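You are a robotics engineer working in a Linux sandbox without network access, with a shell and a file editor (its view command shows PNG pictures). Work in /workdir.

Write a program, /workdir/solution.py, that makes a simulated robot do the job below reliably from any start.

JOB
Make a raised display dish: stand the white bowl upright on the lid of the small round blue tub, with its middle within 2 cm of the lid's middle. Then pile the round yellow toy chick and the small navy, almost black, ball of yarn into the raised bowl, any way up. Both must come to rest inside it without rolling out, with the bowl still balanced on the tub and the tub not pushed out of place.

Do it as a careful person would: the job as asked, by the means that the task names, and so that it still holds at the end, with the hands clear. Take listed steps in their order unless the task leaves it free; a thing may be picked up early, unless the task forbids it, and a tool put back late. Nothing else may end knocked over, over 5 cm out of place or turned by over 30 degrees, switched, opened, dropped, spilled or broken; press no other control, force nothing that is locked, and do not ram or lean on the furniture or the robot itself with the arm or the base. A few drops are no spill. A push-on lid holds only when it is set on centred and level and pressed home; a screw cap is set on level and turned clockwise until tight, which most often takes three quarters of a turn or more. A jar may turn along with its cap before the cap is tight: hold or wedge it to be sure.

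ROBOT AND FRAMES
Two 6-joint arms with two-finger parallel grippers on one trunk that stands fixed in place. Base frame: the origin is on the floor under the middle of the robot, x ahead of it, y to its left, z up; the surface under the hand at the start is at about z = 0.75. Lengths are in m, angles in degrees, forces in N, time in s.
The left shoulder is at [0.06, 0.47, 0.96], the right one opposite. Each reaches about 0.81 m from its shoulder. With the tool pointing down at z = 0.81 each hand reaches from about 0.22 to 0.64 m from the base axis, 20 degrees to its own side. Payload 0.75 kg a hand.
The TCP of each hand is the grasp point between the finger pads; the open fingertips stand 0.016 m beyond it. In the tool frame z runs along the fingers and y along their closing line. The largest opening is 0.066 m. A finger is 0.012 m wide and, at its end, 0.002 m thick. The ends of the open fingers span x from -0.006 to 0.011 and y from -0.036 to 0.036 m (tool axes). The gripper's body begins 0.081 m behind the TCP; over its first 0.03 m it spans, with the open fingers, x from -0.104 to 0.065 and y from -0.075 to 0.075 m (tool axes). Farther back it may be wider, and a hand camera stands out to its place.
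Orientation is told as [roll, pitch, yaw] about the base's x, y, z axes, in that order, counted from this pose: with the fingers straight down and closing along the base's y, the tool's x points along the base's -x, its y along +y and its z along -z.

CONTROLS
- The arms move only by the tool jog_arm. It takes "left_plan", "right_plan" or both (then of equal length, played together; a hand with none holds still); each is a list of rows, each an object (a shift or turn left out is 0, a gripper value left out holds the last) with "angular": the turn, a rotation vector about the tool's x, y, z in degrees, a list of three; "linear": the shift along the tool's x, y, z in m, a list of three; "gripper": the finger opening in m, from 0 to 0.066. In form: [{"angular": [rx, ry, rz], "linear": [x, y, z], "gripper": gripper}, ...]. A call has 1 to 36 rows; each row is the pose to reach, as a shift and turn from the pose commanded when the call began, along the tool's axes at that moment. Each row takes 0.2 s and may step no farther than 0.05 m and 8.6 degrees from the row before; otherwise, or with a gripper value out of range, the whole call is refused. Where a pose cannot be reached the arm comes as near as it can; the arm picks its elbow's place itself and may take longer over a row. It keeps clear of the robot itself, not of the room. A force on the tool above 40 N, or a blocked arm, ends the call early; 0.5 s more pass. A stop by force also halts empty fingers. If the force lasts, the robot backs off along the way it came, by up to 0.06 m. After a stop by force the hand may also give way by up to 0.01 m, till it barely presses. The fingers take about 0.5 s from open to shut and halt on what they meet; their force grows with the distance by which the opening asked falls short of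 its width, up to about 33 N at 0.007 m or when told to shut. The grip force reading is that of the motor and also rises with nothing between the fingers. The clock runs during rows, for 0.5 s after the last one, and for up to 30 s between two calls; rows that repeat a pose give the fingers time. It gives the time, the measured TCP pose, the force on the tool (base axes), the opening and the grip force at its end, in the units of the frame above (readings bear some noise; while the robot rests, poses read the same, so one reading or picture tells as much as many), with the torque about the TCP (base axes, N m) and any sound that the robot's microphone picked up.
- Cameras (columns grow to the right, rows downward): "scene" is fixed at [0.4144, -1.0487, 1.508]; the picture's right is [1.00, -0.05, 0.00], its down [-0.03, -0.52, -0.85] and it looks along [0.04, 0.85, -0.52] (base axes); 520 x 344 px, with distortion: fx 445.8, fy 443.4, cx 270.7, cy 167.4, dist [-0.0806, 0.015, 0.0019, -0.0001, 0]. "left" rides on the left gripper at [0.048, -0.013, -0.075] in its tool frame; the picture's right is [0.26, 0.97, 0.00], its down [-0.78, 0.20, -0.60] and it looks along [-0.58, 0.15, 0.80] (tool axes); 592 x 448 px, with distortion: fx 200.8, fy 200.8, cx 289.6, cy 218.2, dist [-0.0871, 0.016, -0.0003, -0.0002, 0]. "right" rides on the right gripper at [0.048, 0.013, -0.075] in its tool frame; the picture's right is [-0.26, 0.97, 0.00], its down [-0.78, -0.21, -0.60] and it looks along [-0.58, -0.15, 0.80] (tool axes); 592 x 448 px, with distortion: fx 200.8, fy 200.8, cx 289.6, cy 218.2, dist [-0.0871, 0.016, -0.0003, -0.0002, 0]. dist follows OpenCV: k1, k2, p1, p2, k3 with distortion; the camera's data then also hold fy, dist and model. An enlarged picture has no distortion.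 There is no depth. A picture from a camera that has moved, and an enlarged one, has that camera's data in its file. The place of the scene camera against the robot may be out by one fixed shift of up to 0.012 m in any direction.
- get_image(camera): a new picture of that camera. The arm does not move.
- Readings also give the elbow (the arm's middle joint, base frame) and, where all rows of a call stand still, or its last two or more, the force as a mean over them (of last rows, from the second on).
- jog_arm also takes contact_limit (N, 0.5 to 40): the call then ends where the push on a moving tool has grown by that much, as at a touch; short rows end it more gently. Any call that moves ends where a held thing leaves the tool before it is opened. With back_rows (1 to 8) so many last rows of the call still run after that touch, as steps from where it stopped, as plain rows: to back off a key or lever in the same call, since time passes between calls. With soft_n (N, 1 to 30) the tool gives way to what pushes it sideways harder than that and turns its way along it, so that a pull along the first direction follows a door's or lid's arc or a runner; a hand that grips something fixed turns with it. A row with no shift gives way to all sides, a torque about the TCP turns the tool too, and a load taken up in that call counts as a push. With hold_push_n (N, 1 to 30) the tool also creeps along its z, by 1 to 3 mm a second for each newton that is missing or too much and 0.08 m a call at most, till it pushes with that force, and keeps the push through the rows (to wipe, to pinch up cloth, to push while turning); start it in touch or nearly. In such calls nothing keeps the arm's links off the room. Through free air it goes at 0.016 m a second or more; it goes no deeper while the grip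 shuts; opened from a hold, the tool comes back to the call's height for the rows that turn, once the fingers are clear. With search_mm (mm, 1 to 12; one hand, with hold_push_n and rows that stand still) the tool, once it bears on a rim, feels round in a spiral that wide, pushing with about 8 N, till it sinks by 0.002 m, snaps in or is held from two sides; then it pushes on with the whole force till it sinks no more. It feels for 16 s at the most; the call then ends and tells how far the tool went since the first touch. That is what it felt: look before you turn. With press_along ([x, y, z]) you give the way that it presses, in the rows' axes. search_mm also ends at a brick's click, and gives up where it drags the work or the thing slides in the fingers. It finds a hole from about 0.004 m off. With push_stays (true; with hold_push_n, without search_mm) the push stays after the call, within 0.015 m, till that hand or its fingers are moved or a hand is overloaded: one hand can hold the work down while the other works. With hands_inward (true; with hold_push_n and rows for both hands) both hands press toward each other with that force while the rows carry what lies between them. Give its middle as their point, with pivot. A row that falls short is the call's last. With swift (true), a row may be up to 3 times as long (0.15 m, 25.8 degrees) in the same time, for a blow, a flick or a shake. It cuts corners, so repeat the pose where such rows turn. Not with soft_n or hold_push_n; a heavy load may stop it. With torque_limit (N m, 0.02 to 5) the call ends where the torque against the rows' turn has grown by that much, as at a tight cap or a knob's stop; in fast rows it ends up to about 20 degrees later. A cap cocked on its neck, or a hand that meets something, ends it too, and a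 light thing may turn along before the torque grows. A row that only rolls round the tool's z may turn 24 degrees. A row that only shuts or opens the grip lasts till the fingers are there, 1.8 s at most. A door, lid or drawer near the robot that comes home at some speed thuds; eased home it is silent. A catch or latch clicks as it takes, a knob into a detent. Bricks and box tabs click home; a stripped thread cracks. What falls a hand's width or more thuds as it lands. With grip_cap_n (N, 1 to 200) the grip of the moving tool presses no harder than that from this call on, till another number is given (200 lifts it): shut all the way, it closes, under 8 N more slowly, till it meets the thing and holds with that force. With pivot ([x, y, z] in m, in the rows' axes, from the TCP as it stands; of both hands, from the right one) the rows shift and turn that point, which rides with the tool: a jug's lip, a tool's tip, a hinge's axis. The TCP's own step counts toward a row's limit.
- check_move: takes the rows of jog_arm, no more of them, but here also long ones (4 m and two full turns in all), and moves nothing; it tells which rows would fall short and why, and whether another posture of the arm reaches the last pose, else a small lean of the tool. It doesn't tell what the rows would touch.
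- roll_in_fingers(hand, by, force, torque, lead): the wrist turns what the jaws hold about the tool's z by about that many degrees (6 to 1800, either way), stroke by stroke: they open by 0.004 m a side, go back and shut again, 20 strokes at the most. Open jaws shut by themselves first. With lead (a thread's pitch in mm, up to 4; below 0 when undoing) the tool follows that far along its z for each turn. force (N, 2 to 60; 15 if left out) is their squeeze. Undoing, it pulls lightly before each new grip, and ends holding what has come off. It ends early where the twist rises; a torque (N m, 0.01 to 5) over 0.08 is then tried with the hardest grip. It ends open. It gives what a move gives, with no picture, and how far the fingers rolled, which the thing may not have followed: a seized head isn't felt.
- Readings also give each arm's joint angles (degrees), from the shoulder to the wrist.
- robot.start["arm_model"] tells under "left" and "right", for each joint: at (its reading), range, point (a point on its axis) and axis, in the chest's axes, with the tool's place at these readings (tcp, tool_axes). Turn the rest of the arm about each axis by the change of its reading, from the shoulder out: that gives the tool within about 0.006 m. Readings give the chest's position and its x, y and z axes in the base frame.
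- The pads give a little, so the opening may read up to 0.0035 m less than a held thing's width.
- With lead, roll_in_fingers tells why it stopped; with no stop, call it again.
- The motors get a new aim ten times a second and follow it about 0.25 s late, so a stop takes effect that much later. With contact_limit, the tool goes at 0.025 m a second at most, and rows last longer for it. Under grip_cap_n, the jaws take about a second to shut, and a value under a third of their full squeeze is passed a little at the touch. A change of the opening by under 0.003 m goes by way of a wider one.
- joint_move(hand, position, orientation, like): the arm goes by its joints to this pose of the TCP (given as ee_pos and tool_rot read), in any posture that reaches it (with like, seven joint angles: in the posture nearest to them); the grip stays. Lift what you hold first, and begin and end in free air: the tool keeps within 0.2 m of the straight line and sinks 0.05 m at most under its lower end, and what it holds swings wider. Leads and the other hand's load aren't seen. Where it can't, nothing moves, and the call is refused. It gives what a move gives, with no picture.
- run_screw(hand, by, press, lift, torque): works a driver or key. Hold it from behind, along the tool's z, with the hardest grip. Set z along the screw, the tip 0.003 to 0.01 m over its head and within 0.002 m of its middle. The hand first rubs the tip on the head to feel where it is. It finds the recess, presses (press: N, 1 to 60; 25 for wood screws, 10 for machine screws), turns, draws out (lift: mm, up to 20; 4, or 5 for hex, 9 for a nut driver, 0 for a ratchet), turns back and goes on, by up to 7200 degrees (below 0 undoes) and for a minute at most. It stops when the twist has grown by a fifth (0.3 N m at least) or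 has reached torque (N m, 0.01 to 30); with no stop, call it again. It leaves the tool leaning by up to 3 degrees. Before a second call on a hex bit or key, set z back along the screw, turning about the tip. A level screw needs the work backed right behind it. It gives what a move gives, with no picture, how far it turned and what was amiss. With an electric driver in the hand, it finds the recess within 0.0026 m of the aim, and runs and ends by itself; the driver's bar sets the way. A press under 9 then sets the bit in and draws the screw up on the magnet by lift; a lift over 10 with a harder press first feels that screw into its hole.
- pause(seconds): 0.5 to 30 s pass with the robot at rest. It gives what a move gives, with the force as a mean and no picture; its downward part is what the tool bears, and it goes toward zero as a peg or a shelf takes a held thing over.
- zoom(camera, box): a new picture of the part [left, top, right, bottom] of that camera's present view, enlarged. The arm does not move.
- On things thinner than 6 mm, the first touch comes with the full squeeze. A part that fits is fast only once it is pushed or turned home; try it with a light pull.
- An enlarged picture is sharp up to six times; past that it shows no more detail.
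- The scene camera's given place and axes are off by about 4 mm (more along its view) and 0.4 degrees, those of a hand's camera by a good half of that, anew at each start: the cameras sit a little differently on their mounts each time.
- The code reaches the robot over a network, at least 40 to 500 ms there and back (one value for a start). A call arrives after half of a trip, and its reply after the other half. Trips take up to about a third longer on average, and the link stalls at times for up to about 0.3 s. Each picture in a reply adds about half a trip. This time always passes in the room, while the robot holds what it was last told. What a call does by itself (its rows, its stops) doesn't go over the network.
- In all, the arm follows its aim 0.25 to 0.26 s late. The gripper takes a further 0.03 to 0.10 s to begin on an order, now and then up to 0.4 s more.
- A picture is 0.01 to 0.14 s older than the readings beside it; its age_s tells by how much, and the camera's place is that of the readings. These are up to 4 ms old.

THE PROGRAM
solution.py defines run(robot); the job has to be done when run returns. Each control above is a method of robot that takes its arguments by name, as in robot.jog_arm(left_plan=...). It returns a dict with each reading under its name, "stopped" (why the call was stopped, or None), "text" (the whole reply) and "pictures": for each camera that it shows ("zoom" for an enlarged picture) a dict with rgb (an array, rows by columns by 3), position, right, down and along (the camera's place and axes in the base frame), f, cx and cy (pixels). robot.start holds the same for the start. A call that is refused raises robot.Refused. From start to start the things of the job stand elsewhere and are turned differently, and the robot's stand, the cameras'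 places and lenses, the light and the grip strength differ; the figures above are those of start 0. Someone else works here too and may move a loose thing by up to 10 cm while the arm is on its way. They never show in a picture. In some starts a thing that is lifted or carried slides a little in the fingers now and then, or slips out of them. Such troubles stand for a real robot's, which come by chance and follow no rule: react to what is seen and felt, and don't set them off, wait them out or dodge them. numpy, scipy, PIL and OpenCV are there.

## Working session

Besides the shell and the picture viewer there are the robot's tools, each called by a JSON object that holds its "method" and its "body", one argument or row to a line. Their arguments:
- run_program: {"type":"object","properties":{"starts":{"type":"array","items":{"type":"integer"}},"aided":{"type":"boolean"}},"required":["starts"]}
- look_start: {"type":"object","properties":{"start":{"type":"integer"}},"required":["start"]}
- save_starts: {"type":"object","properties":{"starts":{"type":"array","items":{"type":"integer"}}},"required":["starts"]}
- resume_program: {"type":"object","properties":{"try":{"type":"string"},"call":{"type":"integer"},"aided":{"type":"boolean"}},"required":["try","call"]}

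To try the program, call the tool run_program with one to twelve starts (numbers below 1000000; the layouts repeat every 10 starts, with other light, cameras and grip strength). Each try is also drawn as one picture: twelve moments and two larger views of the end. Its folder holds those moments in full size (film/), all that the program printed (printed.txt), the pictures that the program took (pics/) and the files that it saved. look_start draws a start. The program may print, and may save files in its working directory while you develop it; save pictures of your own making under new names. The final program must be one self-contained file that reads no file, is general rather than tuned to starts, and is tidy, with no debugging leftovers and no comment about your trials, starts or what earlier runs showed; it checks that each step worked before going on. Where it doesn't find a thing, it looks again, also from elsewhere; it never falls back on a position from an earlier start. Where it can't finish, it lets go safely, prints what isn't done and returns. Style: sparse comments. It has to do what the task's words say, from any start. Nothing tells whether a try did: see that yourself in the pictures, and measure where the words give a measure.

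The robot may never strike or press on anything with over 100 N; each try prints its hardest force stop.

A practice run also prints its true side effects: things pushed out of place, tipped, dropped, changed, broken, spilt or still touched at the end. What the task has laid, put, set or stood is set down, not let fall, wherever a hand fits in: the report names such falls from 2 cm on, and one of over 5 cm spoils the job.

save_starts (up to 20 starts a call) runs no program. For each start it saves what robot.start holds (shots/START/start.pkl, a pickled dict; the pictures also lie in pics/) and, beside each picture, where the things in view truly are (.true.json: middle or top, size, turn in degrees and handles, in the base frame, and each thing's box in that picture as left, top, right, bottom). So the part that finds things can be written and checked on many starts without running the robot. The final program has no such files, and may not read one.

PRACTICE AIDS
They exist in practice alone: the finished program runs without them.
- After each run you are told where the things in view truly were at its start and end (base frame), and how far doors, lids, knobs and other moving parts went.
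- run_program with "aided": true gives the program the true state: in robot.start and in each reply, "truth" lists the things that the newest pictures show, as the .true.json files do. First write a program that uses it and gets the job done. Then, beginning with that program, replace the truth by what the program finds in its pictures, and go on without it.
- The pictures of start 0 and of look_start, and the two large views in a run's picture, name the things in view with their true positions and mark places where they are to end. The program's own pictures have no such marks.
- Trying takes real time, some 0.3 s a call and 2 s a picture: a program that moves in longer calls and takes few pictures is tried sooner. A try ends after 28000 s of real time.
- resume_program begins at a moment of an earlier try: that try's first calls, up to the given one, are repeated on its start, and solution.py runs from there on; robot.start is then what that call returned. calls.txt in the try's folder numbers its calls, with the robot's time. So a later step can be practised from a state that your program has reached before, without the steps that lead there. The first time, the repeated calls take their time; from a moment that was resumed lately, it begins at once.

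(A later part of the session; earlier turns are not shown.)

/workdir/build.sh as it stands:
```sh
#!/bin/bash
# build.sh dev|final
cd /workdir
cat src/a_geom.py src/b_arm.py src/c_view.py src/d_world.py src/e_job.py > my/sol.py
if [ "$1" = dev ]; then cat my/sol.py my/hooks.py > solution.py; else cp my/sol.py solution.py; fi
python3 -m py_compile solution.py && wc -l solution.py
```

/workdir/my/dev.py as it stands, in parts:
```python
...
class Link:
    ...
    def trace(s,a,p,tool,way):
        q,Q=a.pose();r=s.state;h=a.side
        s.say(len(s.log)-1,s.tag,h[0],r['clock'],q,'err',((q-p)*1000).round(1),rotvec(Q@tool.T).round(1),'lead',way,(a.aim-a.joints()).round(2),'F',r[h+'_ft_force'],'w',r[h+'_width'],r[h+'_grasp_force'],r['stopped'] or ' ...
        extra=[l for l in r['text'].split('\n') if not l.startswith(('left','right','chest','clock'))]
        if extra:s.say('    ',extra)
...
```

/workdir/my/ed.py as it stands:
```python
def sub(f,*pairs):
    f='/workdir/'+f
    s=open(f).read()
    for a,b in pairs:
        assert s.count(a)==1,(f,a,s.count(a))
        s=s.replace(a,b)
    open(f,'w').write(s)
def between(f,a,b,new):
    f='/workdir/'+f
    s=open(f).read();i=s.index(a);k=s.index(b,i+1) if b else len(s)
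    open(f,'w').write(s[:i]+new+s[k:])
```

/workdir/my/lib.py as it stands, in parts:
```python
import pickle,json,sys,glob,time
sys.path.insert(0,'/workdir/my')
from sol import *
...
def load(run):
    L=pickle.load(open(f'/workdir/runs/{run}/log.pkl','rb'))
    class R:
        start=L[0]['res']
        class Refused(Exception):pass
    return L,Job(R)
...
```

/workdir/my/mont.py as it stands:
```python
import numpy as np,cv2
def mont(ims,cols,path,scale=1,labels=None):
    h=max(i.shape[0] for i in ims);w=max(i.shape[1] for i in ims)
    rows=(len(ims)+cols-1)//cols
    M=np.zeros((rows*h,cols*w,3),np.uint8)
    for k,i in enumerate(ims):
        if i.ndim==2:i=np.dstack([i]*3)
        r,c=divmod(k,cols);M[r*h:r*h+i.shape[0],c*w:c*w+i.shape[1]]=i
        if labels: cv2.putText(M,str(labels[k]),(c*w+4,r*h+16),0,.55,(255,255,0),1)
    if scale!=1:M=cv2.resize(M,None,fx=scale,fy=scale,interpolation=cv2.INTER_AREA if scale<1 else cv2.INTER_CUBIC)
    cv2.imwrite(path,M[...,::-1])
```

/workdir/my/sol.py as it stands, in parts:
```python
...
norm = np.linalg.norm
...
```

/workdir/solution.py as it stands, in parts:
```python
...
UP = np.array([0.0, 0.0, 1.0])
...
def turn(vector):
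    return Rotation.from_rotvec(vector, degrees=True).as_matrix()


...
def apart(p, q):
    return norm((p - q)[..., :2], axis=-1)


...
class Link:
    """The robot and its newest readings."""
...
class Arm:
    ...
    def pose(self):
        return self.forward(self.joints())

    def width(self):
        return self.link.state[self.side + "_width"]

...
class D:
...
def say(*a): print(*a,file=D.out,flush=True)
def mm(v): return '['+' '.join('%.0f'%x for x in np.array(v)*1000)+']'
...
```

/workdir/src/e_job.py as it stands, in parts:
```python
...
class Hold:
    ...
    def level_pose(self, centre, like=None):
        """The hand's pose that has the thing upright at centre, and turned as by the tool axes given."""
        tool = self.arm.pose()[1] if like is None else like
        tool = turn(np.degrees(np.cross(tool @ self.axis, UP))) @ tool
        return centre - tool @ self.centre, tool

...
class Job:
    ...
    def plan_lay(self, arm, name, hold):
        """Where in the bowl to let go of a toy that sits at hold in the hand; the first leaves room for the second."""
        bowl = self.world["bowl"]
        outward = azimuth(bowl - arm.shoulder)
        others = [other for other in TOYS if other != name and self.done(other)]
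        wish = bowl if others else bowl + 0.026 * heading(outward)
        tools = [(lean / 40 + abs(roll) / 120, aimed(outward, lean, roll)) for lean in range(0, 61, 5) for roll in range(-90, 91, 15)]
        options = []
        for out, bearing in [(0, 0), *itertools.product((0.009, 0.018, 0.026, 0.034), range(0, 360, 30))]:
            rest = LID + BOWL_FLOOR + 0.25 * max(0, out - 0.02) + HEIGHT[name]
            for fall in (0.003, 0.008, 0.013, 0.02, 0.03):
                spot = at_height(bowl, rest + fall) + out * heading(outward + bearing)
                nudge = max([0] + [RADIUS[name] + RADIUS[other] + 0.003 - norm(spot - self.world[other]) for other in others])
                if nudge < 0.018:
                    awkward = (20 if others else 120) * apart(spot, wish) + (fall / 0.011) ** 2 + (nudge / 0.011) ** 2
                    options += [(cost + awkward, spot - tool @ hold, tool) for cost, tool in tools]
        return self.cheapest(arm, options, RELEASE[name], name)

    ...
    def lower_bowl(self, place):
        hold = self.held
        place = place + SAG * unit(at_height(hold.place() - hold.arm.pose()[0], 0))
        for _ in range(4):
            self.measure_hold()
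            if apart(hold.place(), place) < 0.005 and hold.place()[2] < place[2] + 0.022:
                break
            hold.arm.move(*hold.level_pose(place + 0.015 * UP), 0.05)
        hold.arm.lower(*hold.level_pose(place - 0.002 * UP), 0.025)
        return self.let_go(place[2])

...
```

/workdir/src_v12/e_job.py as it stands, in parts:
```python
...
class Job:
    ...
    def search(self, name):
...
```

{"method": "run_program", "body": {
  "starts": [20,21,22,23,24,25,26,27,28,29],
  "aided": true
}}

```text
start 20: the program ran to its end; ended at 140 s after 70 calls; force stops 0; side effects: none; picture: runs/014_start20/film.png
truly, at the start (base frame, m): white bowl middle [0.53, -0.232, 0.781], turned 18.0 degrees; blue tub lid middle [0.557, 0.015, 0.814], turned -146.0 degrees; yellow toy chick middle [0.579, 0.126, 0.774], turned -124.0 degrees; navy yarn ball middle [0.441, 0.164, 0.772], turned -75.0 degrees; blue tub middle [0.557, 0.015, 0.78], turned -146.0 degrees
truly, at the end (base frame, m): white bowl middle [0.562, 0.009, 0.849], turned 58.0 degrees; yellow toy chick middle [0.582, -0.007, 0.854], turned -77.0 degrees; navy yarn ball middle [0.541, 0.013, 0.847], turned -139.0 degrees
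truly, parts that move: trolley castor turns from 0 (shut) to 360 (open) degrees: 0 at the start, 0 to 0 on the way, 0 at the end; trolley wheel turns from 0 (shut) to 360 (open) degrees: 0 at the start, 0 to 0 on the way, 0 at the end; top white drawer unit drawer slides from 0 (shut) to 475 (open) mm: 0 at the start, 0 to 0 on the way, 0 at the end
Done.

start 21: the program ran to its end; ended at 128 s after 69 calls; force stops 0; side effects: none; picture: runs/014_start21/film.png
truly, at the start (base frame, m): white bowl middle [0.445, -0.206, 0.781], turned -8.0 degrees; blue tub lid middle [0.356, 0.105, 0.814], turned 53.0 degrees; yellow toy chick middle [0.43, 0.227, 0.774], turned -94.0 degrees; navy yarn ball middle [0.298, 0.273, 0.772], turned 99.0 degrees; blue tub middle [0.356, 0.105, 0.78], turned 53.0 degrees; trolley castor middle [0.557, 0.383, 0.778], turned to 0.0 degrees (shut 0.0, open 360.0); purple toy tulip middle [0.64, 0.06, 0.767], turned -86.0 degrees; trolley wheel middle [0.552, 0.383, 0.765], turned to 0.0 degrees (shut 0.0, open 360.0)
truly, at the end (base frame, m): white bowl middle [0.366, 0.107, 0.849], turned 72.0 degrees; blue tub lid middle [0.359, 0.106, 0.814], turned 52.0 degrees; yellow toy chick middle [0.376, 0.093, 0.85], turned -47.0 degrees; navy yarn ball middle [0.347, 0.126, 0.847], turned 68.0 degrees; blue tub middle [0.359, 0.106, 0.78], turned 52.0 degrees
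truly, parts that move: trolley castor turns from 0 (shut) to 360 (open) degrees: 0 at the start, 0 to 0 on the way, 0 at the end; trolley wheel turns from 0 (shut) to 360 (open) degrees: 0 at the start, 0 to 0 on the way, 0 at the end; trolley castor turns from 0 (shut) to 360 (open) degrees: 0 at the start, 0 to 0 on the way, 0 at the end; trolley wheel turns from 0 (shut) to 360 (open) degrees: 0 at the start, 0 to 0 on the way, 0 at the end; trolley castor turns from 0 (shut) to 360 (open) degrees: 0 at the start, 0 to 0 on the way, 0 at the end; trolley wheel turns from 0 (shut) to 360 (open) degrees: 0 at the start, 0 to 0 on the way, 0 at the end
Done.

start 22: the program ran to its end; ended at 144 s after 71 calls; force stops 0; side effects: none; picture: runs/014_start22/film.png
truly, at the start (base frame, m): white bowl middle [0.55, -0.274, 0.781], turned -178.0 degrees; blue tub lid middle [0.583, 0.005, 0.814], turned -21.0 degrees; yellow toy chick middle [0.64, 0.189, 0.774], turned 16.0 degrees; navy yarn ball middle [0.456, 0.065, 0.772], turned -127.0 degrees; blue tub middle [0.583, 0.005, 0.78], turned -21.0 degrees
truly, at the end (base frame, m): white bowl middle [0.591, 0.005, 0.849], turned -125.0 degrees; blue tub lid middle [0.584, 0.008, 0.814], turned -25.0 degrees; yellow toy chick middle [0.612, -0.01, 0.854], turned 20.0 degrees; navy yarn ball middle [0.577, 0.018, 0.847], turned -134.0 degrees
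truly, parts that move: trolley castor turns from 0 (shut) to 360 (open) degrees: 0 at the start, 0 to 0 on the way, 0 at the end; trolley wheel turns from 0 (shut) to 360 (open) degrees: 0 at the start, 0 to 0 on the way, 0 at the end; trolley castor turns from 0 (shut) to 360 (open) degrees: 0 at the start, 0 to 0 on the way, 0 at the end; trolley wheel turns from 0 (shut) to 360 (open) degrees: 0 at the start, 0 to 0 on the way, 0 at the end; trolley castor turns from 0 (shut) to 360 (open) degrees: 0 at the start, 0 to 0 on the way, 0 at the end; trolley wheel turns from 0 (shut) to 360 (open) degrees: 0 at the start, 0 to 0 on the way, 0 at the end; trolley wheel turns from 0 (shut) to 360 (open) degrees: 0 at the start, 0 to 0 on the way, 0 at the end; trolley castor turns from 0 (shut) to 360 (open) degrees: 0 at the start, 0 to 0 on the way, 0 at the end
Done.

start 23: the program ran to its end; ended at 123 s after 70 calls; force stops 0; side effects: none; picture: runs/014_start23/film.png
truly, at the start (base frame, m): white bowl middle [0.353, -0.207, 0.781], turned 81.0 degrees; blue tub lid middle [0.36, 0.005, 0.814], turned -12.0 degrees; yellow toy chick middle [0.507, 0.243, 0.774], turned -162.0 degrees; navy yarn ball middle [0.395, 0.156, 0.772], turned -32.0 degrees; blue tub middle [0.36, 0.005, 0.78], turned -12.0 degrees; top white drawer unit drawer middle [0.469, -0.17, 0.639], slid to 0.0 (shut 0.0, open 0.475)
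truly, at the end (base frame, m): white bowl middle [0.359, 0.006, 0.849], turned -175.0 degrees; blue tub lid middle [0.361, 0.005, 0.814], turned -12.0 degrees; yellow toy chick middle [0.369, -0.012, 0.853], turned 167.0 degrees; navy yarn ball middle [0.341, 0.03, 0.847], turned -20.0 degrees; blue tub middle [0.361, 0.005, 0.78], turned -12.0 degrees
truly, parts that move: top white drawer unit drawer slides from 0 (shut) to 475 (open) mm: 0 at the start, 0 to 0 on the way, 0 at the end; trolley castor turns from 0 (shut) to 360 (open) degrees: 0 at the start, 0 to 0 on the way, 0 at the end; trolley wheel turns from 0 (shut) to 360 (open) degrees: 0 at the start, 0 to 0 on the way, 0 at the end; trolley castor turns from 0 (shut) to 360 (open) degrees: 0 at the start, 0 to 0 on the way, 0 at the end; trolley wheel turns from 0 (shut) to 360 (open) degrees: 0 at the start, 0 to 0 on the way, 0 at the end; trolley castor turns from 0 (shut) to 360 (open) degrees: 0 at the start, 0 to 0 on the way, 0 at the end; trolley wheel turns from 0 (shut) to 360 (open) degrees: 0 at the start, 0 to 0 on the way, 0 at the end
Done.

start 24: the program ran to its end; ended at 149 s after 70 calls; force stops 0; side effects: none; picture: runs/014_start24/film.png
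truly, at the start (base frame, m): white bowl middle [0.394, -0.25, 0.781], turned -110.0 degrees; blue tub lid middle [0.44, -0.013, 0.814], turned -88.0 degrees; yellow toy chick middle [0.413, 0.316, 0.774], turned 16.0 degrees; navy yarn ball middle [0.306, 0.229, 0.772], turned 123.0 degrees; blue tub middle [0.44, -0.013, 0.78], turned -88.0 degrees; purple toy tulip middle [0.541, 0.001, 0.767], turned -86.0 degrees
truly, at the end (base frame, m): white bowl middle [0.442, -0.013, 0.849], turned -40.0 degrees; yellow toy chick middle [0.456, -0.028, 0.853], turned -16.0 degrees; navy yarn ball middle [0.427, 0.007, 0.847], turned 120.0 degrees; blue tub middle [0.439, -0.011, 0.78], turned -91.0 degrees
truly, parts that move: trolley castor turns from 0 (shut) to 360 (open) degrees: 0 at the start, 0 to 0 on the way, 0 at the end; trolley wheel turns from 0 (shut) to 360 (open) degrees: 0 at the start, 0 to 0 on the way, 0 at the end; trolley castor turns from 0 (shut) to 360 (open) degrees: 0 at the start, 0 to 0 on the way, 0 at the end; trolley wheel turns from 0 (shut) to 360 (open) degrees: 0 at the start, 0 to 0 on the way, 0 at the end; trolley castor turns from 0 (shut) to 360 (open) degrees: 0 at the start, 0 to 0 on the way, 0 at the end; trolley wheel turns from 0 (shut) to 360 (open) degrees: 0 at the start, 0 to 0 on the way, 0 at the end
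Done.

start 25: the program ran to its end; ended at 238 s after 118 calls; force stops 0; side effects: none; picture: runs/014_start25/film.png
truly, at the start (base frame, m): white bowl middle [0.324, -0.327, 0.781], turned 0.0 degrees; blue tub lid middle [0.562, -0.035, 0.814], turned -107.0 degrees; yellow toy chick middle [0.572, 0.138, 0.774], turned 74.0 degrees; navy yarn ball middle [0.334, 0.187, 0.772], turned 145.0 degrees; blue tub middle [0.562, -0.035, 0.78], turned -107.0 degrees; purple toy tulip middle [0.69, -0.062, 0.767], turned -86.0 degrees
truly, at the end (base frame, m): white bowl middle [0.561, -0.037, 0.849], turned 107.0 degrees; blue tub lid middle [0.562, -0.035, 0.814], turned -107.0 degrees; yellow toy chick middle [0.582, -0.02, 0.853], turned 24.0 degrees; navy yarn ball middle [0.547, -0.051, 0.847], turned 121.0 degrees
truly, parts that move: trolley castor turns from 0 (shut) to 360 (open) degrees: 0 at the start, 0 to 0 on the way, 0 at the end; trolley wheel turns from 0 (shut) to 360 (open) degrees: 0 at the start, 0 to 0 on the way, 0 at the end; top white drawer unit drawer slides from 0 (shut) to 475 (open) mm: 0 at the start, 0 to 0 on the way, 0 at the end; trolley castor turns from 0 (shut) to 360 (open) degrees: 0 at the start, 0 to 0 on the way, 0 at the end; trolley wheel turns from 0 (shut) to 360 (open) degrees: 0 at the start, 0 to 0 on the way, 0 at the end; trolley wheel turns from 0 (shut) to 360 (open) degrees: 0 at the start, 0 to 0 on the way, 0 at the end; trolley castor turns from 0 (shut) to 360 (open) degrees: 0 at the start, 0 to 0 on the way, 0 at the end
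Done.

start 26: the program ran to its end; ended at 129 s after 72 calls; force stops 0; side effects: none; picture: runs/014_start26/film.png
truly, at the start (base frame, m): white bowl middle [0.498, -0.197, 0.781], turned -144.0 degrees; blue tub lid middle [0.463, 0.009, 0.814], turned -122.0 degrees; yellow toy chick middle [0.46, 0.306, 0.774], turned 140.0 degrees; navy yarn ball middle [0.32, 0.057, 0.772], turned 42.0 degrees; blue tub middle [0.463, 0.009, 0.78], turned -122.0 degrees; top white drawer unit drawer middle [0.469, -0.12, 0.639], slid to 0.0 (shut 0.0, open 0.475); purple toy tulip middle [0.629, 0.001, 0.767], turned -86.0 degrees
truly, at the end (base frame, m): white bowl middle [0.466, 0.009, 0.849], turned -92.0 degrees; yellow toy chick middle [0.483, -0.015, 0.854], turned 124.0 degrees; navy yarn ball middle [0.457, 0.024, 0.847], turned 26.0 degrees; blue tub middle [0.463, 0.011, 0.78], turned -125.0 degrees
truly, parts that move: top white drawer unit drawer slides from 0 (shut) to 475 (open) mm: 0 at the start, 0 to 0 on the way, 0 at the end; trolley wheel turns from 0 (shut) to 360 (open) degrees: 0 at the start, 0 to 0 on the way, 0 at the end; trolley castor turns from 0 (shut) to 360 (open) degrees: 0 at the start, 0 to 0 on the way, 0 at the end; trolley wheel turns from 0 (shut) to 360 (open) degrees: 0 at the start, 0 to 0 on the way, 0 at the end; trolley wheel turns from 0 (shut) to 360 (open) degrees: 0 at the start, 0 to 0 on the way, 0 at the end; trolley castor turns from 0 (shut) to 360 (open) degrees: 0 at the start, 0 to 0 on the way, 0 at the end; trolley castor turns from 0 (shut) to 360 (open) degrees: 0 at the start, 0 to 0 on the way, 0 at the end
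Done.

start 27: the program ran to its end; ended at 173 s after 91 calls; force stops 0; side effects: none; picture: runs/014_start27/film.png
truly, at the start (base frame, m): white bowl middle [0.44, -0.387, 0.781], turned 175.0 degrees; blue tub lid middle [0.503, -0.122, 0.814], turned -177.0 degrees; yellow toy chick middle [0.559, 0.116, 0.774], turned -44.0 degrees; navy yarn ball middle [0.366, -0.05, 0.772], turned 143.0 degrees; blue tub middle [0.503, -0.122, 0.78], turned -177.0 degrees
truly, at the end (base frame, m): white bowl middle [0.496, -0.123, 0.849], turned -113.0 degrees; blue tub lid middle [0.504, -0.121, 0.814], turned -177.0 degrees; yellow toy chick middle [0.508, -0.112, 0.85], turned -109.0 degrees; navy yarn ball middle [0.472, -0.141, 0.848], turned 147.0 degrees; blue tub middle [0.504, -0.121, 0.78], turned -177.0 degrees
truly, parts that move: trolley wheel turns from 0 (shut) to 360 (open) degrees: 0 at the start, 0 to 0 on the way, 0 at the end; trolley castor turns from 0 (shut) to 360 (open) degrees: 0 at the start, 0 to 0 on the way, 0 at the end; trolley wheel turns from 0 (shut) to 360 (open) degrees: 0 at the start, 0 to 0 on the way, 0 at the end; trolley wheel turns from 0 (shut) to 360 (open) degrees: 0 at the start, 0 to 0 on the way, 0 at the end
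Done.

start 28: the program ran to its end; ended at 126 s after 68 calls; force stops 0; side effects: none; picture: runs/014_start28/film.png
truly, at the start (base frame, m): white bowl middle [0.393, -0.26, 0.781], turned -141.0 degrees; blue tub lid middle [0.399, -0.046, 0.814], turned -93.0 degrees; yellow toy chick middle [0.361, 0.272, 0.774], turned -156.0 degrees; navy yarn ball middle [0.333, 0.119, 0.772], turned -154.0 degrees; blue tub middle [0.399, -0.046, 0.78], turned -93.0 degrees; purple toy tulip middle [0.545, -0.049, 0.767], turned -86.0 degrees
truly, at the end (base frame, m): white bowl middle [0.406, -0.05, 0.849], turned -89.0 degrees; yellow toy chick middle [0.422, -0.071, 0.854], turned -175.0 degrees; navy yarn ball middle [0.398, -0.036, 0.847], turned 166.0 degrees; blue tub middle [0.4, -0.047, 0.78], turned -92.0 degrees
truly, parts that move: trolley castor turns from 0 (shut) to 360 (open) degrees: 0 at the start, 0 to 0 on the way, 0 at the end; trolley wheel turns from 0 (shut) to 360 (open) degrees: 0 at the start, 0 to 0 on the way, 0 at the end; trolley wheel turns from 0 (shut) to 360 (open) degrees: 0 at the start, 0 to 0 on the way, 0 at the end; trolley wheel turns from 0 (shut) to 360 (open) degrees: 0 at the start, 0 to 0 on the way, 0 at the end
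Done.

start 29: the program ran to its end; ended at 173 s after 92 calls; force stops 0; side effects: none; picture: runs/014_start29/film.png
truly, at the start (base frame, m): white bowl middle [0.538, -0.232, 0.781], turned -14.0 degrees; blue tub lid middle [0.566, -0.049, 0.814], turned 151.0 degrees; yellow toy chick middle [0.443, 0.114, 0.774], turned -142.0 degrees; navy yarn ball middle [0.384, 0.055, 0.772], turned -135.0 degrees; blue tub middle [0.566, -0.049, 0.78], turned 151.0 degrees; purple toy tulip middle [0.685, -0.049, 0.767], turned -86.0 degrees
truly, at the end (base frame, m): white bowl middle [0.573, -0.05, 0.849], turned 28.0 degrees; blue tub lid middle [0.566, -0.049, 0.814], turned 151.0 degrees; yellow toy chick middle [0.596, -0.028, 0.855], turned 137.0 degrees; navy yarn ball middle [0.565, -0.056, 0.847], turned -153.0 degrees
truly, parts that move: trolley castor turns from 0 (shut) to 360 (open) degrees: 0 at the start, 0 to 0 on the way, 0 at the end; trolley wheel turns from 0 (shut) to 360 (open) degrees: 0 at the start, 0 to 0 on the way, 0 at the end; top white drawer unit drawer slides from 0 (shut) to 475 (open) mm: 0 at the start, 0 to 0 on the way, 0 at the end; second white drawer unit drawer slides from 0 (shut) to 475 (open) mm: -0 at the start, -0 to -0 on the way, -0 at the end; right white cupboard door turns from 0 (shut) to 108 (open) degrees: 0 at the start, 0 to 0 on the way, 0 at the end
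Done.
```

```bash
cd /workdir && cat > my/s.py <<'E'
import sys,re
for d in sys.argv[1:]:
    o=[]
    for l in open(d+'/trace.txt'):
        if m:=re.search(r'^(\d+) GRIP (\w).*\(0.0,\) w (\S+)',l):o.append('#%s%s w%.0f'%(m[1],m[2],float(m[3])*1000))
        elif m:=re.search(r'LET GO (\w+) true shift \[\S+ \S+ (\S+)\] tilt (\S+) (\S+) to tub (\[.*?\])',l):o.append(f'{m[1]} dz{m[2]} {m[5]}|')
        elif m:=re.search(r'SETBACK (.*)',l):o.append('<'+('SLIP' if 'left the tool' in l else m[1][:70])+'>')
        elif m:=re.search(r'(\w+) REJ (\S+) \S+ inn (\[.*?\])',l):o.append(f'REJ {m[1]} {m[2]} {m[3]}')
        elif 'inspect_dish/peer' in l and 'LOOK' in l:o.append('PEER')
        elif 'take_stock/peer' in l and 'LOOK' in l:o.append('SEARCH')
    print(d.split('/')[-1],*o)
E
python3 my/s.py runs/014_*
```

```text
014_start20 #11r w4 bowl dz-2 [5 -6 60]| #37l w37 chick dz-7 [25 -21 42]| #57l w37 ball dz-16 [-16 -2 29]|
014_start21 #11r w4 bowl dz-1 [8 0 60]| #36l w36 chick dz-4 [16 -11 38]| #56l w38 ball dz-13 [-12 20 29]|
014_start22 #12r w3 bowl dz-2 [7 -3 60]| #39l w36 chick dz-13 [28 -18 42]| #58l w34 REJ bowl 0.59 [2 -18 8] ball dz-22 [-7 10 29]|
014_start23 #11r w5 bowl dz-1 [-2 1 60]| #37l w37 chick dz-1 [8 -17 41]| #57l w37 ball dz-12 [-20 25 29]|
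014_start24 #11r w4 bowl dz-1 [3 -2 60]| #36l w36 chick dz-5 [16 -17 41]| #56l w40 ball dz-7 [-12 18 29]|
014_start25 #11r w4 bowl dz-2 [-1 -2 60]| REJ chick 0.80 [62 -29 -2] #43l w37 chick dz-9 [-270 39 -38]| #64r w36 chick dz-7 [20 15 41]| #85l w37 ball dz-1 [-270 31 -46]| #105r w35 ball dz-9 [-15 -16 29]|
014_start26 #11r w4 bowl dz-1 [3 -2 60]| #37l w35 chick dz-4 [20 -24 41]| #57l w36 ball dz-11 [-6 13 29]|
014_start27 #11r w5 bowl dz-1 [-9 -3 60]| #37l w36 chick dz-5 [-212 162 -38]| #57r w36 chick dz-8 [3 6 38]| #78r w37 ball dz-11 [-32 -20 30]|
014_start28 #11r w4 bowl dz-1 [5 -3 60]| #35l w36 chick dz-6 [22 -24 42]| #55l w35 ball dz-10 [-2 11 29]|
014_start29 #12r w4 bowl dz-1 [7 -1 60]| #38l w38 chick dz-2 [-278 7 -38]| #59r w37 chick dz-5 [28 20 42]| #79r w40 ball dz-10 [-1 -7 29]|
```

```bash
cd /workdir && cat > my/u.py <<'E'
from lib import *
import re,os
for run in sys.argv[1:]:
    run=os.path.basename(run);L=pickle.load(open(f'/workdir/runs/{run}/log.pkl','rb'))
    W={int(m[0]):m[1]+' '+m[2] for m in re.findall(r'^(\d+) (\w+) (\S+)',open(f'/workdir/runs/{run}/trace.txt').read(),re.M)}
    o=[];up=False
    for n in range(1,len(L)):
        a,b=L[n-1]['truth'],L[n]['truth']
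        for k in('blue tub lid','blue tub','white bowl'):
            if k not in a or (k=='white bowl' and not up):continue
            d=(np.array(b[k]['centre'])-a[k]['centre'])*1000
            if norm(d)>1.5 or abs(b[k]['yaw']-a[k]['yaw'])>1.5 or b[k]['tilt']>0:o.append(f"{n} {W.get(n)} {k.split()[-1]} {d.round().astype(int)} yaw{b[k]['yaw']-a[k]['yaw']:.0f} tilt{b[k]['tilt']};")
        if W.get(n,'').startswith('GRIP') and abs(b['white bowl']['centre'][2]-.849)<.003:up=True
    print(run,*o)
E
python3 my/u.py runs/014_*; tail -22 runs/014_start22/trace.txt | cut -c1-150
```

```text
014_start20
014_start21 19 MOVE raise_bowl/lower_bowl lid [0 3 1] yaw-1 tilt1; 19 MOVE raise_bowl/lower_bowl tub [0 2 1] yaw-1 tilt1; 20 GRIP r tub [-1  1 -1] yaw0 tilt0; 43 MOVE bring/lay lid [ 4 -2  0] yaw0 tilt0; 43 MOVE bring/lay tub [ 4 -2  0] yaw0 tilt0; 43 MOVE bring/lay bowl [ 3 -2  0] yaw0 tilt0;
014_start22 22 MOVE raise_bowl/lower_bowl lid [1 3 0] yaw-4 tilt0; 22 MOVE raise_bowl/lower_bowl tub [1 3 0] yaw-4 tilt0;
014_start23
014_start24 21 MOVE raise_bowl/lower_bowl lid [-1  2  1] yaw-3 tilt1; 21 MOVE raise_bowl/lower_bowl tub [-1  1  0] yaw-3 tilt1;
014_start25
014_start26 21 MOVE raise_bowl/lower_bowl lid [0 2 0] yaw-3 tilt0; 21 MOVE raise_bowl/lower_bowl tub [0 1 0] yaw-3 tilt0;
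014_start27
014_start28
014_start29 22 MOVE raise_bowl/lower_bowl lid [1 1 1] yaw0 tilt1; 22 MOVE raise_bowl/lower_bowl tub [0 0 0] yaw0 tilt1; 23 GRIP r lid [-1 -1 -1] yaw0 tilt0;
      HOLD ball 0.73 [1 0 3] [-19.6 -0.0] tilt [-0.2 -0.0] at [445 76 811] TRUE err [-0 1 -0] tilt 45
61 MOVE travel/rise l 125.8 [446 76 941] err [1 1 2] lean 21 F [0.4 -0.1 -8.8] w 0.0323
62 MOVE lay/travel l 127.9 [539 50 936] err [1 0 -3] lean 35 F [-16.1 12.4 -0.1] w 0.0323
63 LOOK lay/measure_hold left
      bowl ok 0.80 0.64 inn [-2 -1 1] -> [588 6 879] [-0.3 0.2] TRUE err [-3 1 0] tilt 0
      HOLD ball 0.70 [2 0 3] [-19.6 -0.0] tilt [-11.0 9.4] at [541 50 932] TRUE err [-0 0 -2] tilt 41
64 MOVE bring/lay l 130.4 [564 29 893] err [1 1 0] lean 35 F [-16.9 14.6 0.3] w 0.0323
65 MOVE bring/lay l 132.8 [573 19 871] err [-1 1 -1] lean 35 F [-21.2 18.2 -0.4] w 0.0323
66 GRIP l 135.3 [573 19 872] (0.058,) w 0.0578 0.1 F [11.0 -9.5 2.6]
67 MOVE let_go/withdraw l 137.8 [537 51 939] err [0 -0 -3] lean 35 F [17.2 -15.1 -1.8] w 0.0578
68 LOOK lay/let_go left
      LET GO ball true shift [2 -2 -22] tilt 41 43 to tub [-7 10 29] tub [584 8 818]
      bowl ok 0.81 0.81 inn [-2 -0 -0] -> [588 6 879] [-0.0 -0.5] TRUE err [-3 1 0] tilt 0
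      chick ok 0.67 1.00 inn [4 -2 -2] -> [607 -11 858]  TRUE err [-5 -1 -2] tilt 15
      ball ok 1.00 1.00 inn [-2 1 -1] -> [572 21 848]  TRUE err [-5 3 0] tilt 43
69 MOVE park/rise l 139.6 [536 52 958] err [-1 1 -2] lean 35 F [0.3 0.6 -8.8] w 0.0578
70 MOVE park_both/park l 143.9 [151 202 1005] err [1 2 5] lean 2 F [5.9 -12.5 0.6] w 0.0578
71 LOOK take_stock/inspect_dish scene
      bowl ok 0.75 1.00 inn [0 1 -1] -> [588 6 879] [0.0 -0.0] TRUE err [-3 1 0] tilt 0
      chick ok 0.79 1.00 inn [-0 7 -2] -> [608 -9 859]  TRUE err [-4 1 -1] tilt 15
      ball ok 0.73 1.00 inn [1 -3 1] -> [574 20 847]  TRUE err [-3 2 -1] tilt 43
END {'ball': '[574 20 847]', 'bowl': '[589 6 879]', 'chick': '[608 -9 859]', 'tub': '[579 7 818]'} [1.2 0.2 0.0 -1.9 -2.2 1.2] [-0.3 0.7 -0.6 0.9 1.4 
```

```bash
cd /workdir && cat > /tmp/e.py <<'E'
import sys;sys.path.insert(0,'/workdir/my')
from ed import *
sub('src/e_job.py',
("hold.level_pose(place - 0.002 * UP), 0.025)","hold.level_pose(place), 0.025)"),
("for fall in (0.003, 0.008, 0.013, 0.02, 0.03):","for fall in np.array([0, 0.004, 0.008, 0.012, 0.017, 0.025]) + (0.007 if name == \"chick\" else 0.003):"),
)
E
python3 /tmp/e.py && cat > my/drop.py <<'E'

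import random
class Drop:
    rng=None;what=None;at=None;count=0
_call2=Link.call
def call2(self,control,**kw):
    if Drop.rng is None:
        Drop.rng=random.Random(int(self.robot.start['pictures']['scene']['rgb'].sum())+SALT)
        Drop.what=Drop.rng.choice(WHAT);Drop.at=Drop.rng.uniform(*SPAN)
    h=D.job.held
    if control=='jog_arm' and h and h.name==Drop.what:
        key=h.arm.side+'_plan';rows=kw.get(key)
        if rows and 'linear' in rows[0]:
            p,T=h.arm.pose();goal=D.job.world['tub']
            for i,r in enumerate(rows):
                c=p+T@r['linear']+T@turn(r['angular'])@h.centre
                if c[2]>h.origin[2]+.06 and 1-apart(c,goal)/apart(h.origin,goal)>Drop.at:
                    say('  SETBACK TESTDROP',h.name,mm(c-goal));Drop.what=None
                    nx=rows[min(i+1,len(rows)-1)];w=min(.066,h.arm.width()+(.012 if h.name!='ball' else .025))
                    kw[key]=rows[:i][-30:]+[{**r,'gripper':w},nx,nx,nx,{**nx,'gripper':0.},nx]
                    res=_call2(self,control,**kw);return {**res,'stopped':'test'}
    return _call2(self,control,**kw)
Link.call=call2
E
./build.sh dev && (echo; echo "SALT=1;WHAT=['bowl'];SPAN=(0.3,0.97)"; cat my/drop.py) >> solution.py
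```

```text
1229 solution.py
```

{"method": "run_program", "body": {
  "starts": [30,31,33,34,36,38],
  "aided": true
}}

```text
start 30: the program ran to its end; ended at 188 s after 102 calls; force stops 0; side effects: none; picture: runs/015_start30/film.png
truly, at the start (base frame, m): white bowl middle [0.53, -0.232, 0.781], turned 18.0 degrees; blue tub lid middle [0.557, 0.015, 0.814], turned -146.0 degrees; yellow toy chick middle [0.579, 0.126, 0.774], turned -124.0 degrees; navy yarn ball middle [0.441, 0.164, 0.772], turned -75.0 degrees; blue tub middle [0.557, 0.015, 0.78], turned -146.0 degrees
truly, at the end (base frame, m): white bowl middle [0.559, 0.014, 0.849], turned 32.0 degrees; blue tub lid middle [0.557, 0.015, 0.814], turned -146.0 degrees; yellow toy chick middle [0.575, -0.009, 0.853], turned -53.0 degrees; navy yarn ball middle [0.549, 0.024, 0.847], turned -114.0 degrees
truly, parts that move: trolley wheel turns from 0 (shut) to 360 (open) degrees: 0 at the start, 0 to 0 on the way, 0 at the end; trolley castor turns from 0 (shut) to 360 (open) degrees: 0 at the start, 0 to 0 on the way, 0 at the end
Setback: the right arm was stopped: test
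Done.

start 31: the program ran to its end; ended at 193 s after 94 calls; force stops 0; side effects: none; picture: runs/015_start31/film.png
truly, at the start (base frame, m): white bowl middle [0.445, -0.206, 0.781], turned -8.0 degrees; blue tub lid middle [0.356, 0.105, 0.814], turned 53.0 degrees; yellow toy chick middle [0.43, 0.227, 0.774], turned -94.0 degrees; navy yarn ball middle [0.298, 0.273, 0.772], turned 99.0 degrees; blue tub middle [0.356, 0.105, 0.78], turned 53.0 degrees; trolley castor middle [0.557, 0.383, 0.778], turned to 0.0 degrees (shut 0.0, open 360.0); trolley wheel middle [0.552, 0.383, 0.765], turned to 0.0 degrees (shut 0.0, open 360.0); purple toy tulip middle [0.64, 0.06, 0.767], turned -86.0 degrees
truly, at the end (base frame, m): white bowl middle [0.358, 0.104, 0.849], turned 50.0 degrees; blue tub lid middle [0.356, 0.105, 0.814], turned 53.0 degrees; yellow toy chick middle [0.369, 0.093, 0.85], turned -15.0 degrees; navy yarn ball middle [0.339, 0.128, 0.849], turned 73.0 degrees; blue tub middle [0.356, 0.105, 0.78], turned 53.0 degrees
truly, parts that move: trolley castor turns from 0 (shut) to 360 (open) degrees: 0 at the start, 0 to 0 on the way, 0 at the end; trolley wheel turns from 0 (shut) to 360 (open) degrees: 0 at the start, 0 to 0 on the way, 0 at the end; trolley castor turns from 0 (shut) to 360 (open) degrees: 0 at the start, 0 to 0 on the way, 0 at the end; trolley wheel turns from 0 (shut) to 360 (open) degrees: 0 at the start, 0 to 0 on the way, 0 at the end; trolley castor turns from 0 (shut) to 360 (open) degrees: 0 at the start, 0 to 0 on the way, 0 at the end; trolley wheel turns from 0 (shut) to 360 (open) degrees: 0 at the start, 0 to 0 on the way, 0 at the end
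Setback: the right arm was stopped: test
Done.

start 33: the program ran to its end; ended at 323 s after 146 calls; force stops 1, the hardest at 40 N; side effects: blue tub was pushed out of place; picture: runs/015_start33/film.png
truly, at the start (base frame, m): white bowl middle [0.353, -0.207, 0.781], turned 81.0 degrees; blue tub lid middle [0.36, 0.005, 0.814], turned -12.0 degrees; yellow toy chick middle [0.507, 0.243, 0.774], turned -162.0 degrees; navy yarn ball middle [0.395, 0.156, 0.772], turned -32.0 degrees; blue tub middle [0.36, 0.005, 0.78], turned -12.0 degrees; purple toy tulip middle [0.69, -0.003, 0.767], turned -86.0 degrees
truly, at the end (base frame, m): white bowl middle [0.335, 0.077, 0.849], turned 148.0 degrees; blue tub lid middle [0.335, 0.08, 0.814], turned -21.0 degrees; yellow toy chick middle [0.344, 0.059, 0.853], turned 171.0 degrees; navy yarn ball middle [0.323, 0.101, 0.848], turned -2.0 degrees; blue tub middle [0.335, 0.08, 0.78], turned -21.0 degrees
truly, parts that move: trolley castor turns from 0 (shut) to 360 (open) degrees: 0 at the start, 0 to 0 on the way, 0 at the end; trolley wheel turns from 0 (shut) to 360 (open) degrees: 0 at the start, 0 to 0 on the way, 0 at the end; trolley castor turns from 0 (shut) to 360 (open) degrees: 0 at the start, 0 to 0 on the way, 0 at the end; trolley wheel turns from 0 (shut) to 360 (open) degrees: 0 at the start, 0 to 0 on the way, 0 at the end; trolley castor turns from 0 (shut) to 360 (open) degrees: 0 at the start, 0 to 0 on the way, 0 at the end; trolley wheel turns from 0 (shut) to 360 (open) degrees: 0 at the start, 0 to 0 on the way, 0 at the end; trolley castor turns from 0 (shut) to 360 (open) degrees: 0 at the start, 0 to 0 on the way, 0 at the end; trolley wheel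 turns from 0 (shut) to 360 (open) degrees: 0 at the start, 0 to 0 on the way, 0 at the end
Setback: the right arm was stopped: test
Setback: the left arm was stopped: stopped in row 6 (left hand): the force on the tool passed its limit at 40 N (the readings are from after the stop) (hand on the other arm); the commanded pose is now the measured one
Setback: no arm can bring the bowl to its place
Setback: no arm can bring the bowl to its place
Done.

start 34: the program ran to its end; ended at 196 s after 103 calls; force stops 0; side effects: none; picture: runs/015_start34/film.png
truly, at the start (base frame, m): white bowl middle [0.394, -0.25, 0.781], turned -110.0 degrees; blue tub lid middle [0.44, -0.013, 0.814], turned -88.0 degrees; yellow toy chick middle [0.413, 0.316, 0.774], turned 16.0 degrees; navy yarn ball middle [0.306, 0.229, 0.772], turned 123.0 degrees; blue tub middle [0.44, -0.013, 0.78], turned -88.0 degrees; purple toy tulip middle [0.541, 0.001, 0.767], turned -86.0 degrees
truly, at the end (base frame, m): white bowl middle [0.44, -0.018, 0.849], turned -64.0 degrees; blue tub lid middle [0.44, -0.013, 0.814], turned -91.0 degrees; yellow toy chick middle [0.457, -0.042, 0.855], turned -18.0 degrees; navy yarn ball middle [0.431, 0.0, 0.847], turned 119.0 degrees; blue tub middle [0.44, -0.013, 0.78], turned -91.0 degrees
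truly, parts that move: trolley castor turns from 0 (shut) to 360 (open) degrees: 0 at the start, 0 to 0 on the way, 0 at the end; trolley wheel turns from 0 (shut) to 360 (open) degrees: 0 at the start, 0 to 0 on the way, 0 at the end; trolley wheel turns from 0 (shut) to 360 (open) degrees: 0 at the start, 0 to 0 on the way, 0 at the end; trolley wheel turns from 0 (shut) to 360 (open) degrees: 0 at the start, 0 to 0 on the way, 0 at the end; trolley castor turns from 0 (shut) to 360 (open) degrees: 0 at the start, 0 to 0 on the way, 0 at the end; trolley castor turns from 0 (shut) to 360 (open) degrees: 0 at the start, 0 to 0 on the way, 0 at the end
Setback: the right arm was stopped: test
Done.

start 36: the program ran to its end; ended at 174 s after 101 calls; force stops 0; side effects: none; picture: runs/015_start36/film.png
truly, at the start (base frame, m): white bowl middle [0.498, -0.197, 0.781], turned -144.0 degrees; blue tub lid middle [0.463, 0.009, 0.814], turned -123.0 degrees; yellow toy chick middle [0.46, 0.306, 0.774], turned 140.0 degrees; navy yarn ball middle [0.32, 0.057, 0.772], turned 42.0 degrees; blue tub middle [0.463, 0.009, 0.78], turned -123.0 degrees; top white drawer unit drawer middle [0.469, -0.12, 0.639], slid to 0.0 (shut 0.0, open 0.475); purple toy tulip middle [0.629, 0.001, 0.767], turned -86.0 degrees
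truly, at the end (base frame, m): white bowl middle [0.462, 0.012, 0.849], turned -117.0 degrees; blue tub lid middle [0.463, 0.009, 0.814], turned -122.0 degrees; yellow toy chick middle [0.478, -0.006, 0.853], turned 114.0 degrees; navy yarn ball middle [0.443, 0.035, 0.847], turned 18.0 degrees; blue tub middle [0.463, 0.009, 0.78], turned -122.0 degrees
truly, parts that move: top white drawer unit drawer slides from 0 (shut) to 475 (open) mm: 0 at the start, 0 to 0 on the way, 0 at the end; trolley wheel turns from 0 (shut) to 360 (open) degrees: 0 at the start, 0 to 0 on the way, 0 at the end; trolley castor turns from 0 (shut) to 360 (open) degrees: 0 at the start, 0 to 0 on the way, 0 at the end; trolley castor turns from 0 (shut) to 360 (open) degrees: 0 at the start, 0 to 0 on the way, 0 at the end; trolley wheel turns from 0 (shut) to 360 (open) degrees: 0 at the start, 0 to 0 on the way, 0 at the end; trolley castor turns from 0 (shut) to 360 (open) degrees: 0 at the start, 0 to 0 on the way, 0 at the end; trolley wheel turns from 0 (shut) to 360 (open) degrees: 0 at the start, 0 to 0 on the way, 0 at the end
Setback: the right arm was stopped: test
Done.

start 38: the program ran to its end; ended at 192 s after 105 calls; force stops 0; side effects: none; picture: runs/015_start38/film.png
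truly, at the start (base frame, m): white bowl middle [0.393, -0.26, 0.781], turned -141.0 degrees; blue tub lid middle [0.399, -0.046, 0.814], turned -93.0 degrees; yellow toy chick middle [0.361, 0.272, 0.774], turned -156.0 degrees; navy yarn ball middle [0.333, 0.119, 0.772], turned -154.0 degrees; blue tub middle [0.399, -0.046, 0.78], turned -93.0 degrees; purple toy tulip middle [0.545, -0.049, 0.767], turned -86.0 degrees
truly, at the end (base frame, m): white bowl middle [0.395, -0.006, 0.849], turned -36.0 degrees; yellow toy chick middle [0.407, -0.026, 0.854], turned 180.0 degrees; navy yarn ball middle [0.387, 0.015, 0.847], turned -109.0 degrees; blue tub middle [0.401, -0.004, 0.78], turned -87.0 degrees
truly, parts that move: trolley wheel turns from 0 (shut) to 360 (open) degrees: 0 at the start, 0 to 0 on the way, 0 at the end; trolley castor turns from 0 (shut) to 360 (open) degrees: 0 at the start, 0 to 0 on the way, 0 at the end; trolley castor turns from 0 (shut) to 360 (open) degrees: 0 at the start, 0 to 0 on the way, 0 at the end; trolley wheel turns from 0 (shut) to 360 (open) degrees: 0 at the start, 0 to 0 on the way, 0 at the end; trolley castor turns from 0 (shut) to 360 (open) degrees: 0 at the start, 0 to 0 on the way, 0 at the end; trolley wheel turns from 0 (shut) to 360 (open) degrees: 0 at the start, 0 to 0 on the way, 0 at the end
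Setback: the right arm was stopped: test
Done.
```

```bash
cd /workdir && python3 my/s.py runs/015_*
```

```text
015_start30 #14r w4 <TESTDROP bowl [-14 -111 70]> <the right arm was stopped: test> REJ bowl 0.82 [13 100 0] #39r w4 bowl dz-3 [2 -1 60]| #68l w36 chick dz-15 [17 -24 41]| #89l w38 ball dz-15 [-8 9 29]|
015_start31 #11r w5 <TESTDROP bowl [38 -96 85]> <the right arm was stopped: test> REJ bowl 0.89 [-44 176 -0] #35r w4 bowl dz-4 [2 -1 60]| REJ bowl 0.53 [-6 -13 -12] #61l w36 chick dz-10 [10 -11 38]| #81l w38 ball dz-9 [-17 23 31]|
015_start33 #11r w5 <TESTDROP bowl [23 -78 96]> <the right arm was stopped: test> SEARCH REJ tub 0.69 [-23 78 3] REJ bowl 0.89 [25 128 9] <the left arm was stopped: stopped in row 6 (left hand): the force on t> REJ tub 0.57 [588 169 0] SEARCH <no arm can bring the bowl to its place> SEARCH SEARCH REJ ball 0.55 [233 299 -14] <no arm can bring the bowl to its place> SEARCH SEARCH SEARCH REJ tub 0.76 [-587 -165 2] REJ ball 1.00 [-202 -269 -0] #79l w5 bowl dz-1 [0 -3 60]| #109l w36 chick dz-8 [9 -18 40]| #130l w32 ball dz-8 [-12 21 30]| PEER
015_start34 REJ bowl 0.82 [13 50 1] #18r w5 <TESTDROP bowl [9 -16 83]> <the right arm was stopped: test> #41l w4 bowl dz-3 [0 -5 60]| #69l w37 chick dz-6 [17 -29 43]| #89l w38 ball dz-5 [-9 13 29]|
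015_start36 REJ bowl 0.76 [66 -19 -1] #18r w5 <TESTDROP bowl [43 -96 76]> <the right arm was stopped: test> REJ bowl 0.82 [-50 96 -0] #42r w4 bowl dz-2 [-1 3 60]| #68l w35 chick dz-8 [15 -15 41]| #88l w34 ball dz-7 [-20 26 29]|
015_start38 #11r w5 <TESTDROP bowl [3 -74 84]> <the right arm was stopped: test> REJ tub 0.99 [0 44 0] REJ bowl 0.84 [1 114 -0] REJ bowl 0.85 [58 -40 -1] #43r w4 bowl dz-3 [-6 -2 60]| #69l w37 chick dz-6 [7 -21 42]| #91l w34 ball dz-10 [-14 19 29]|
```

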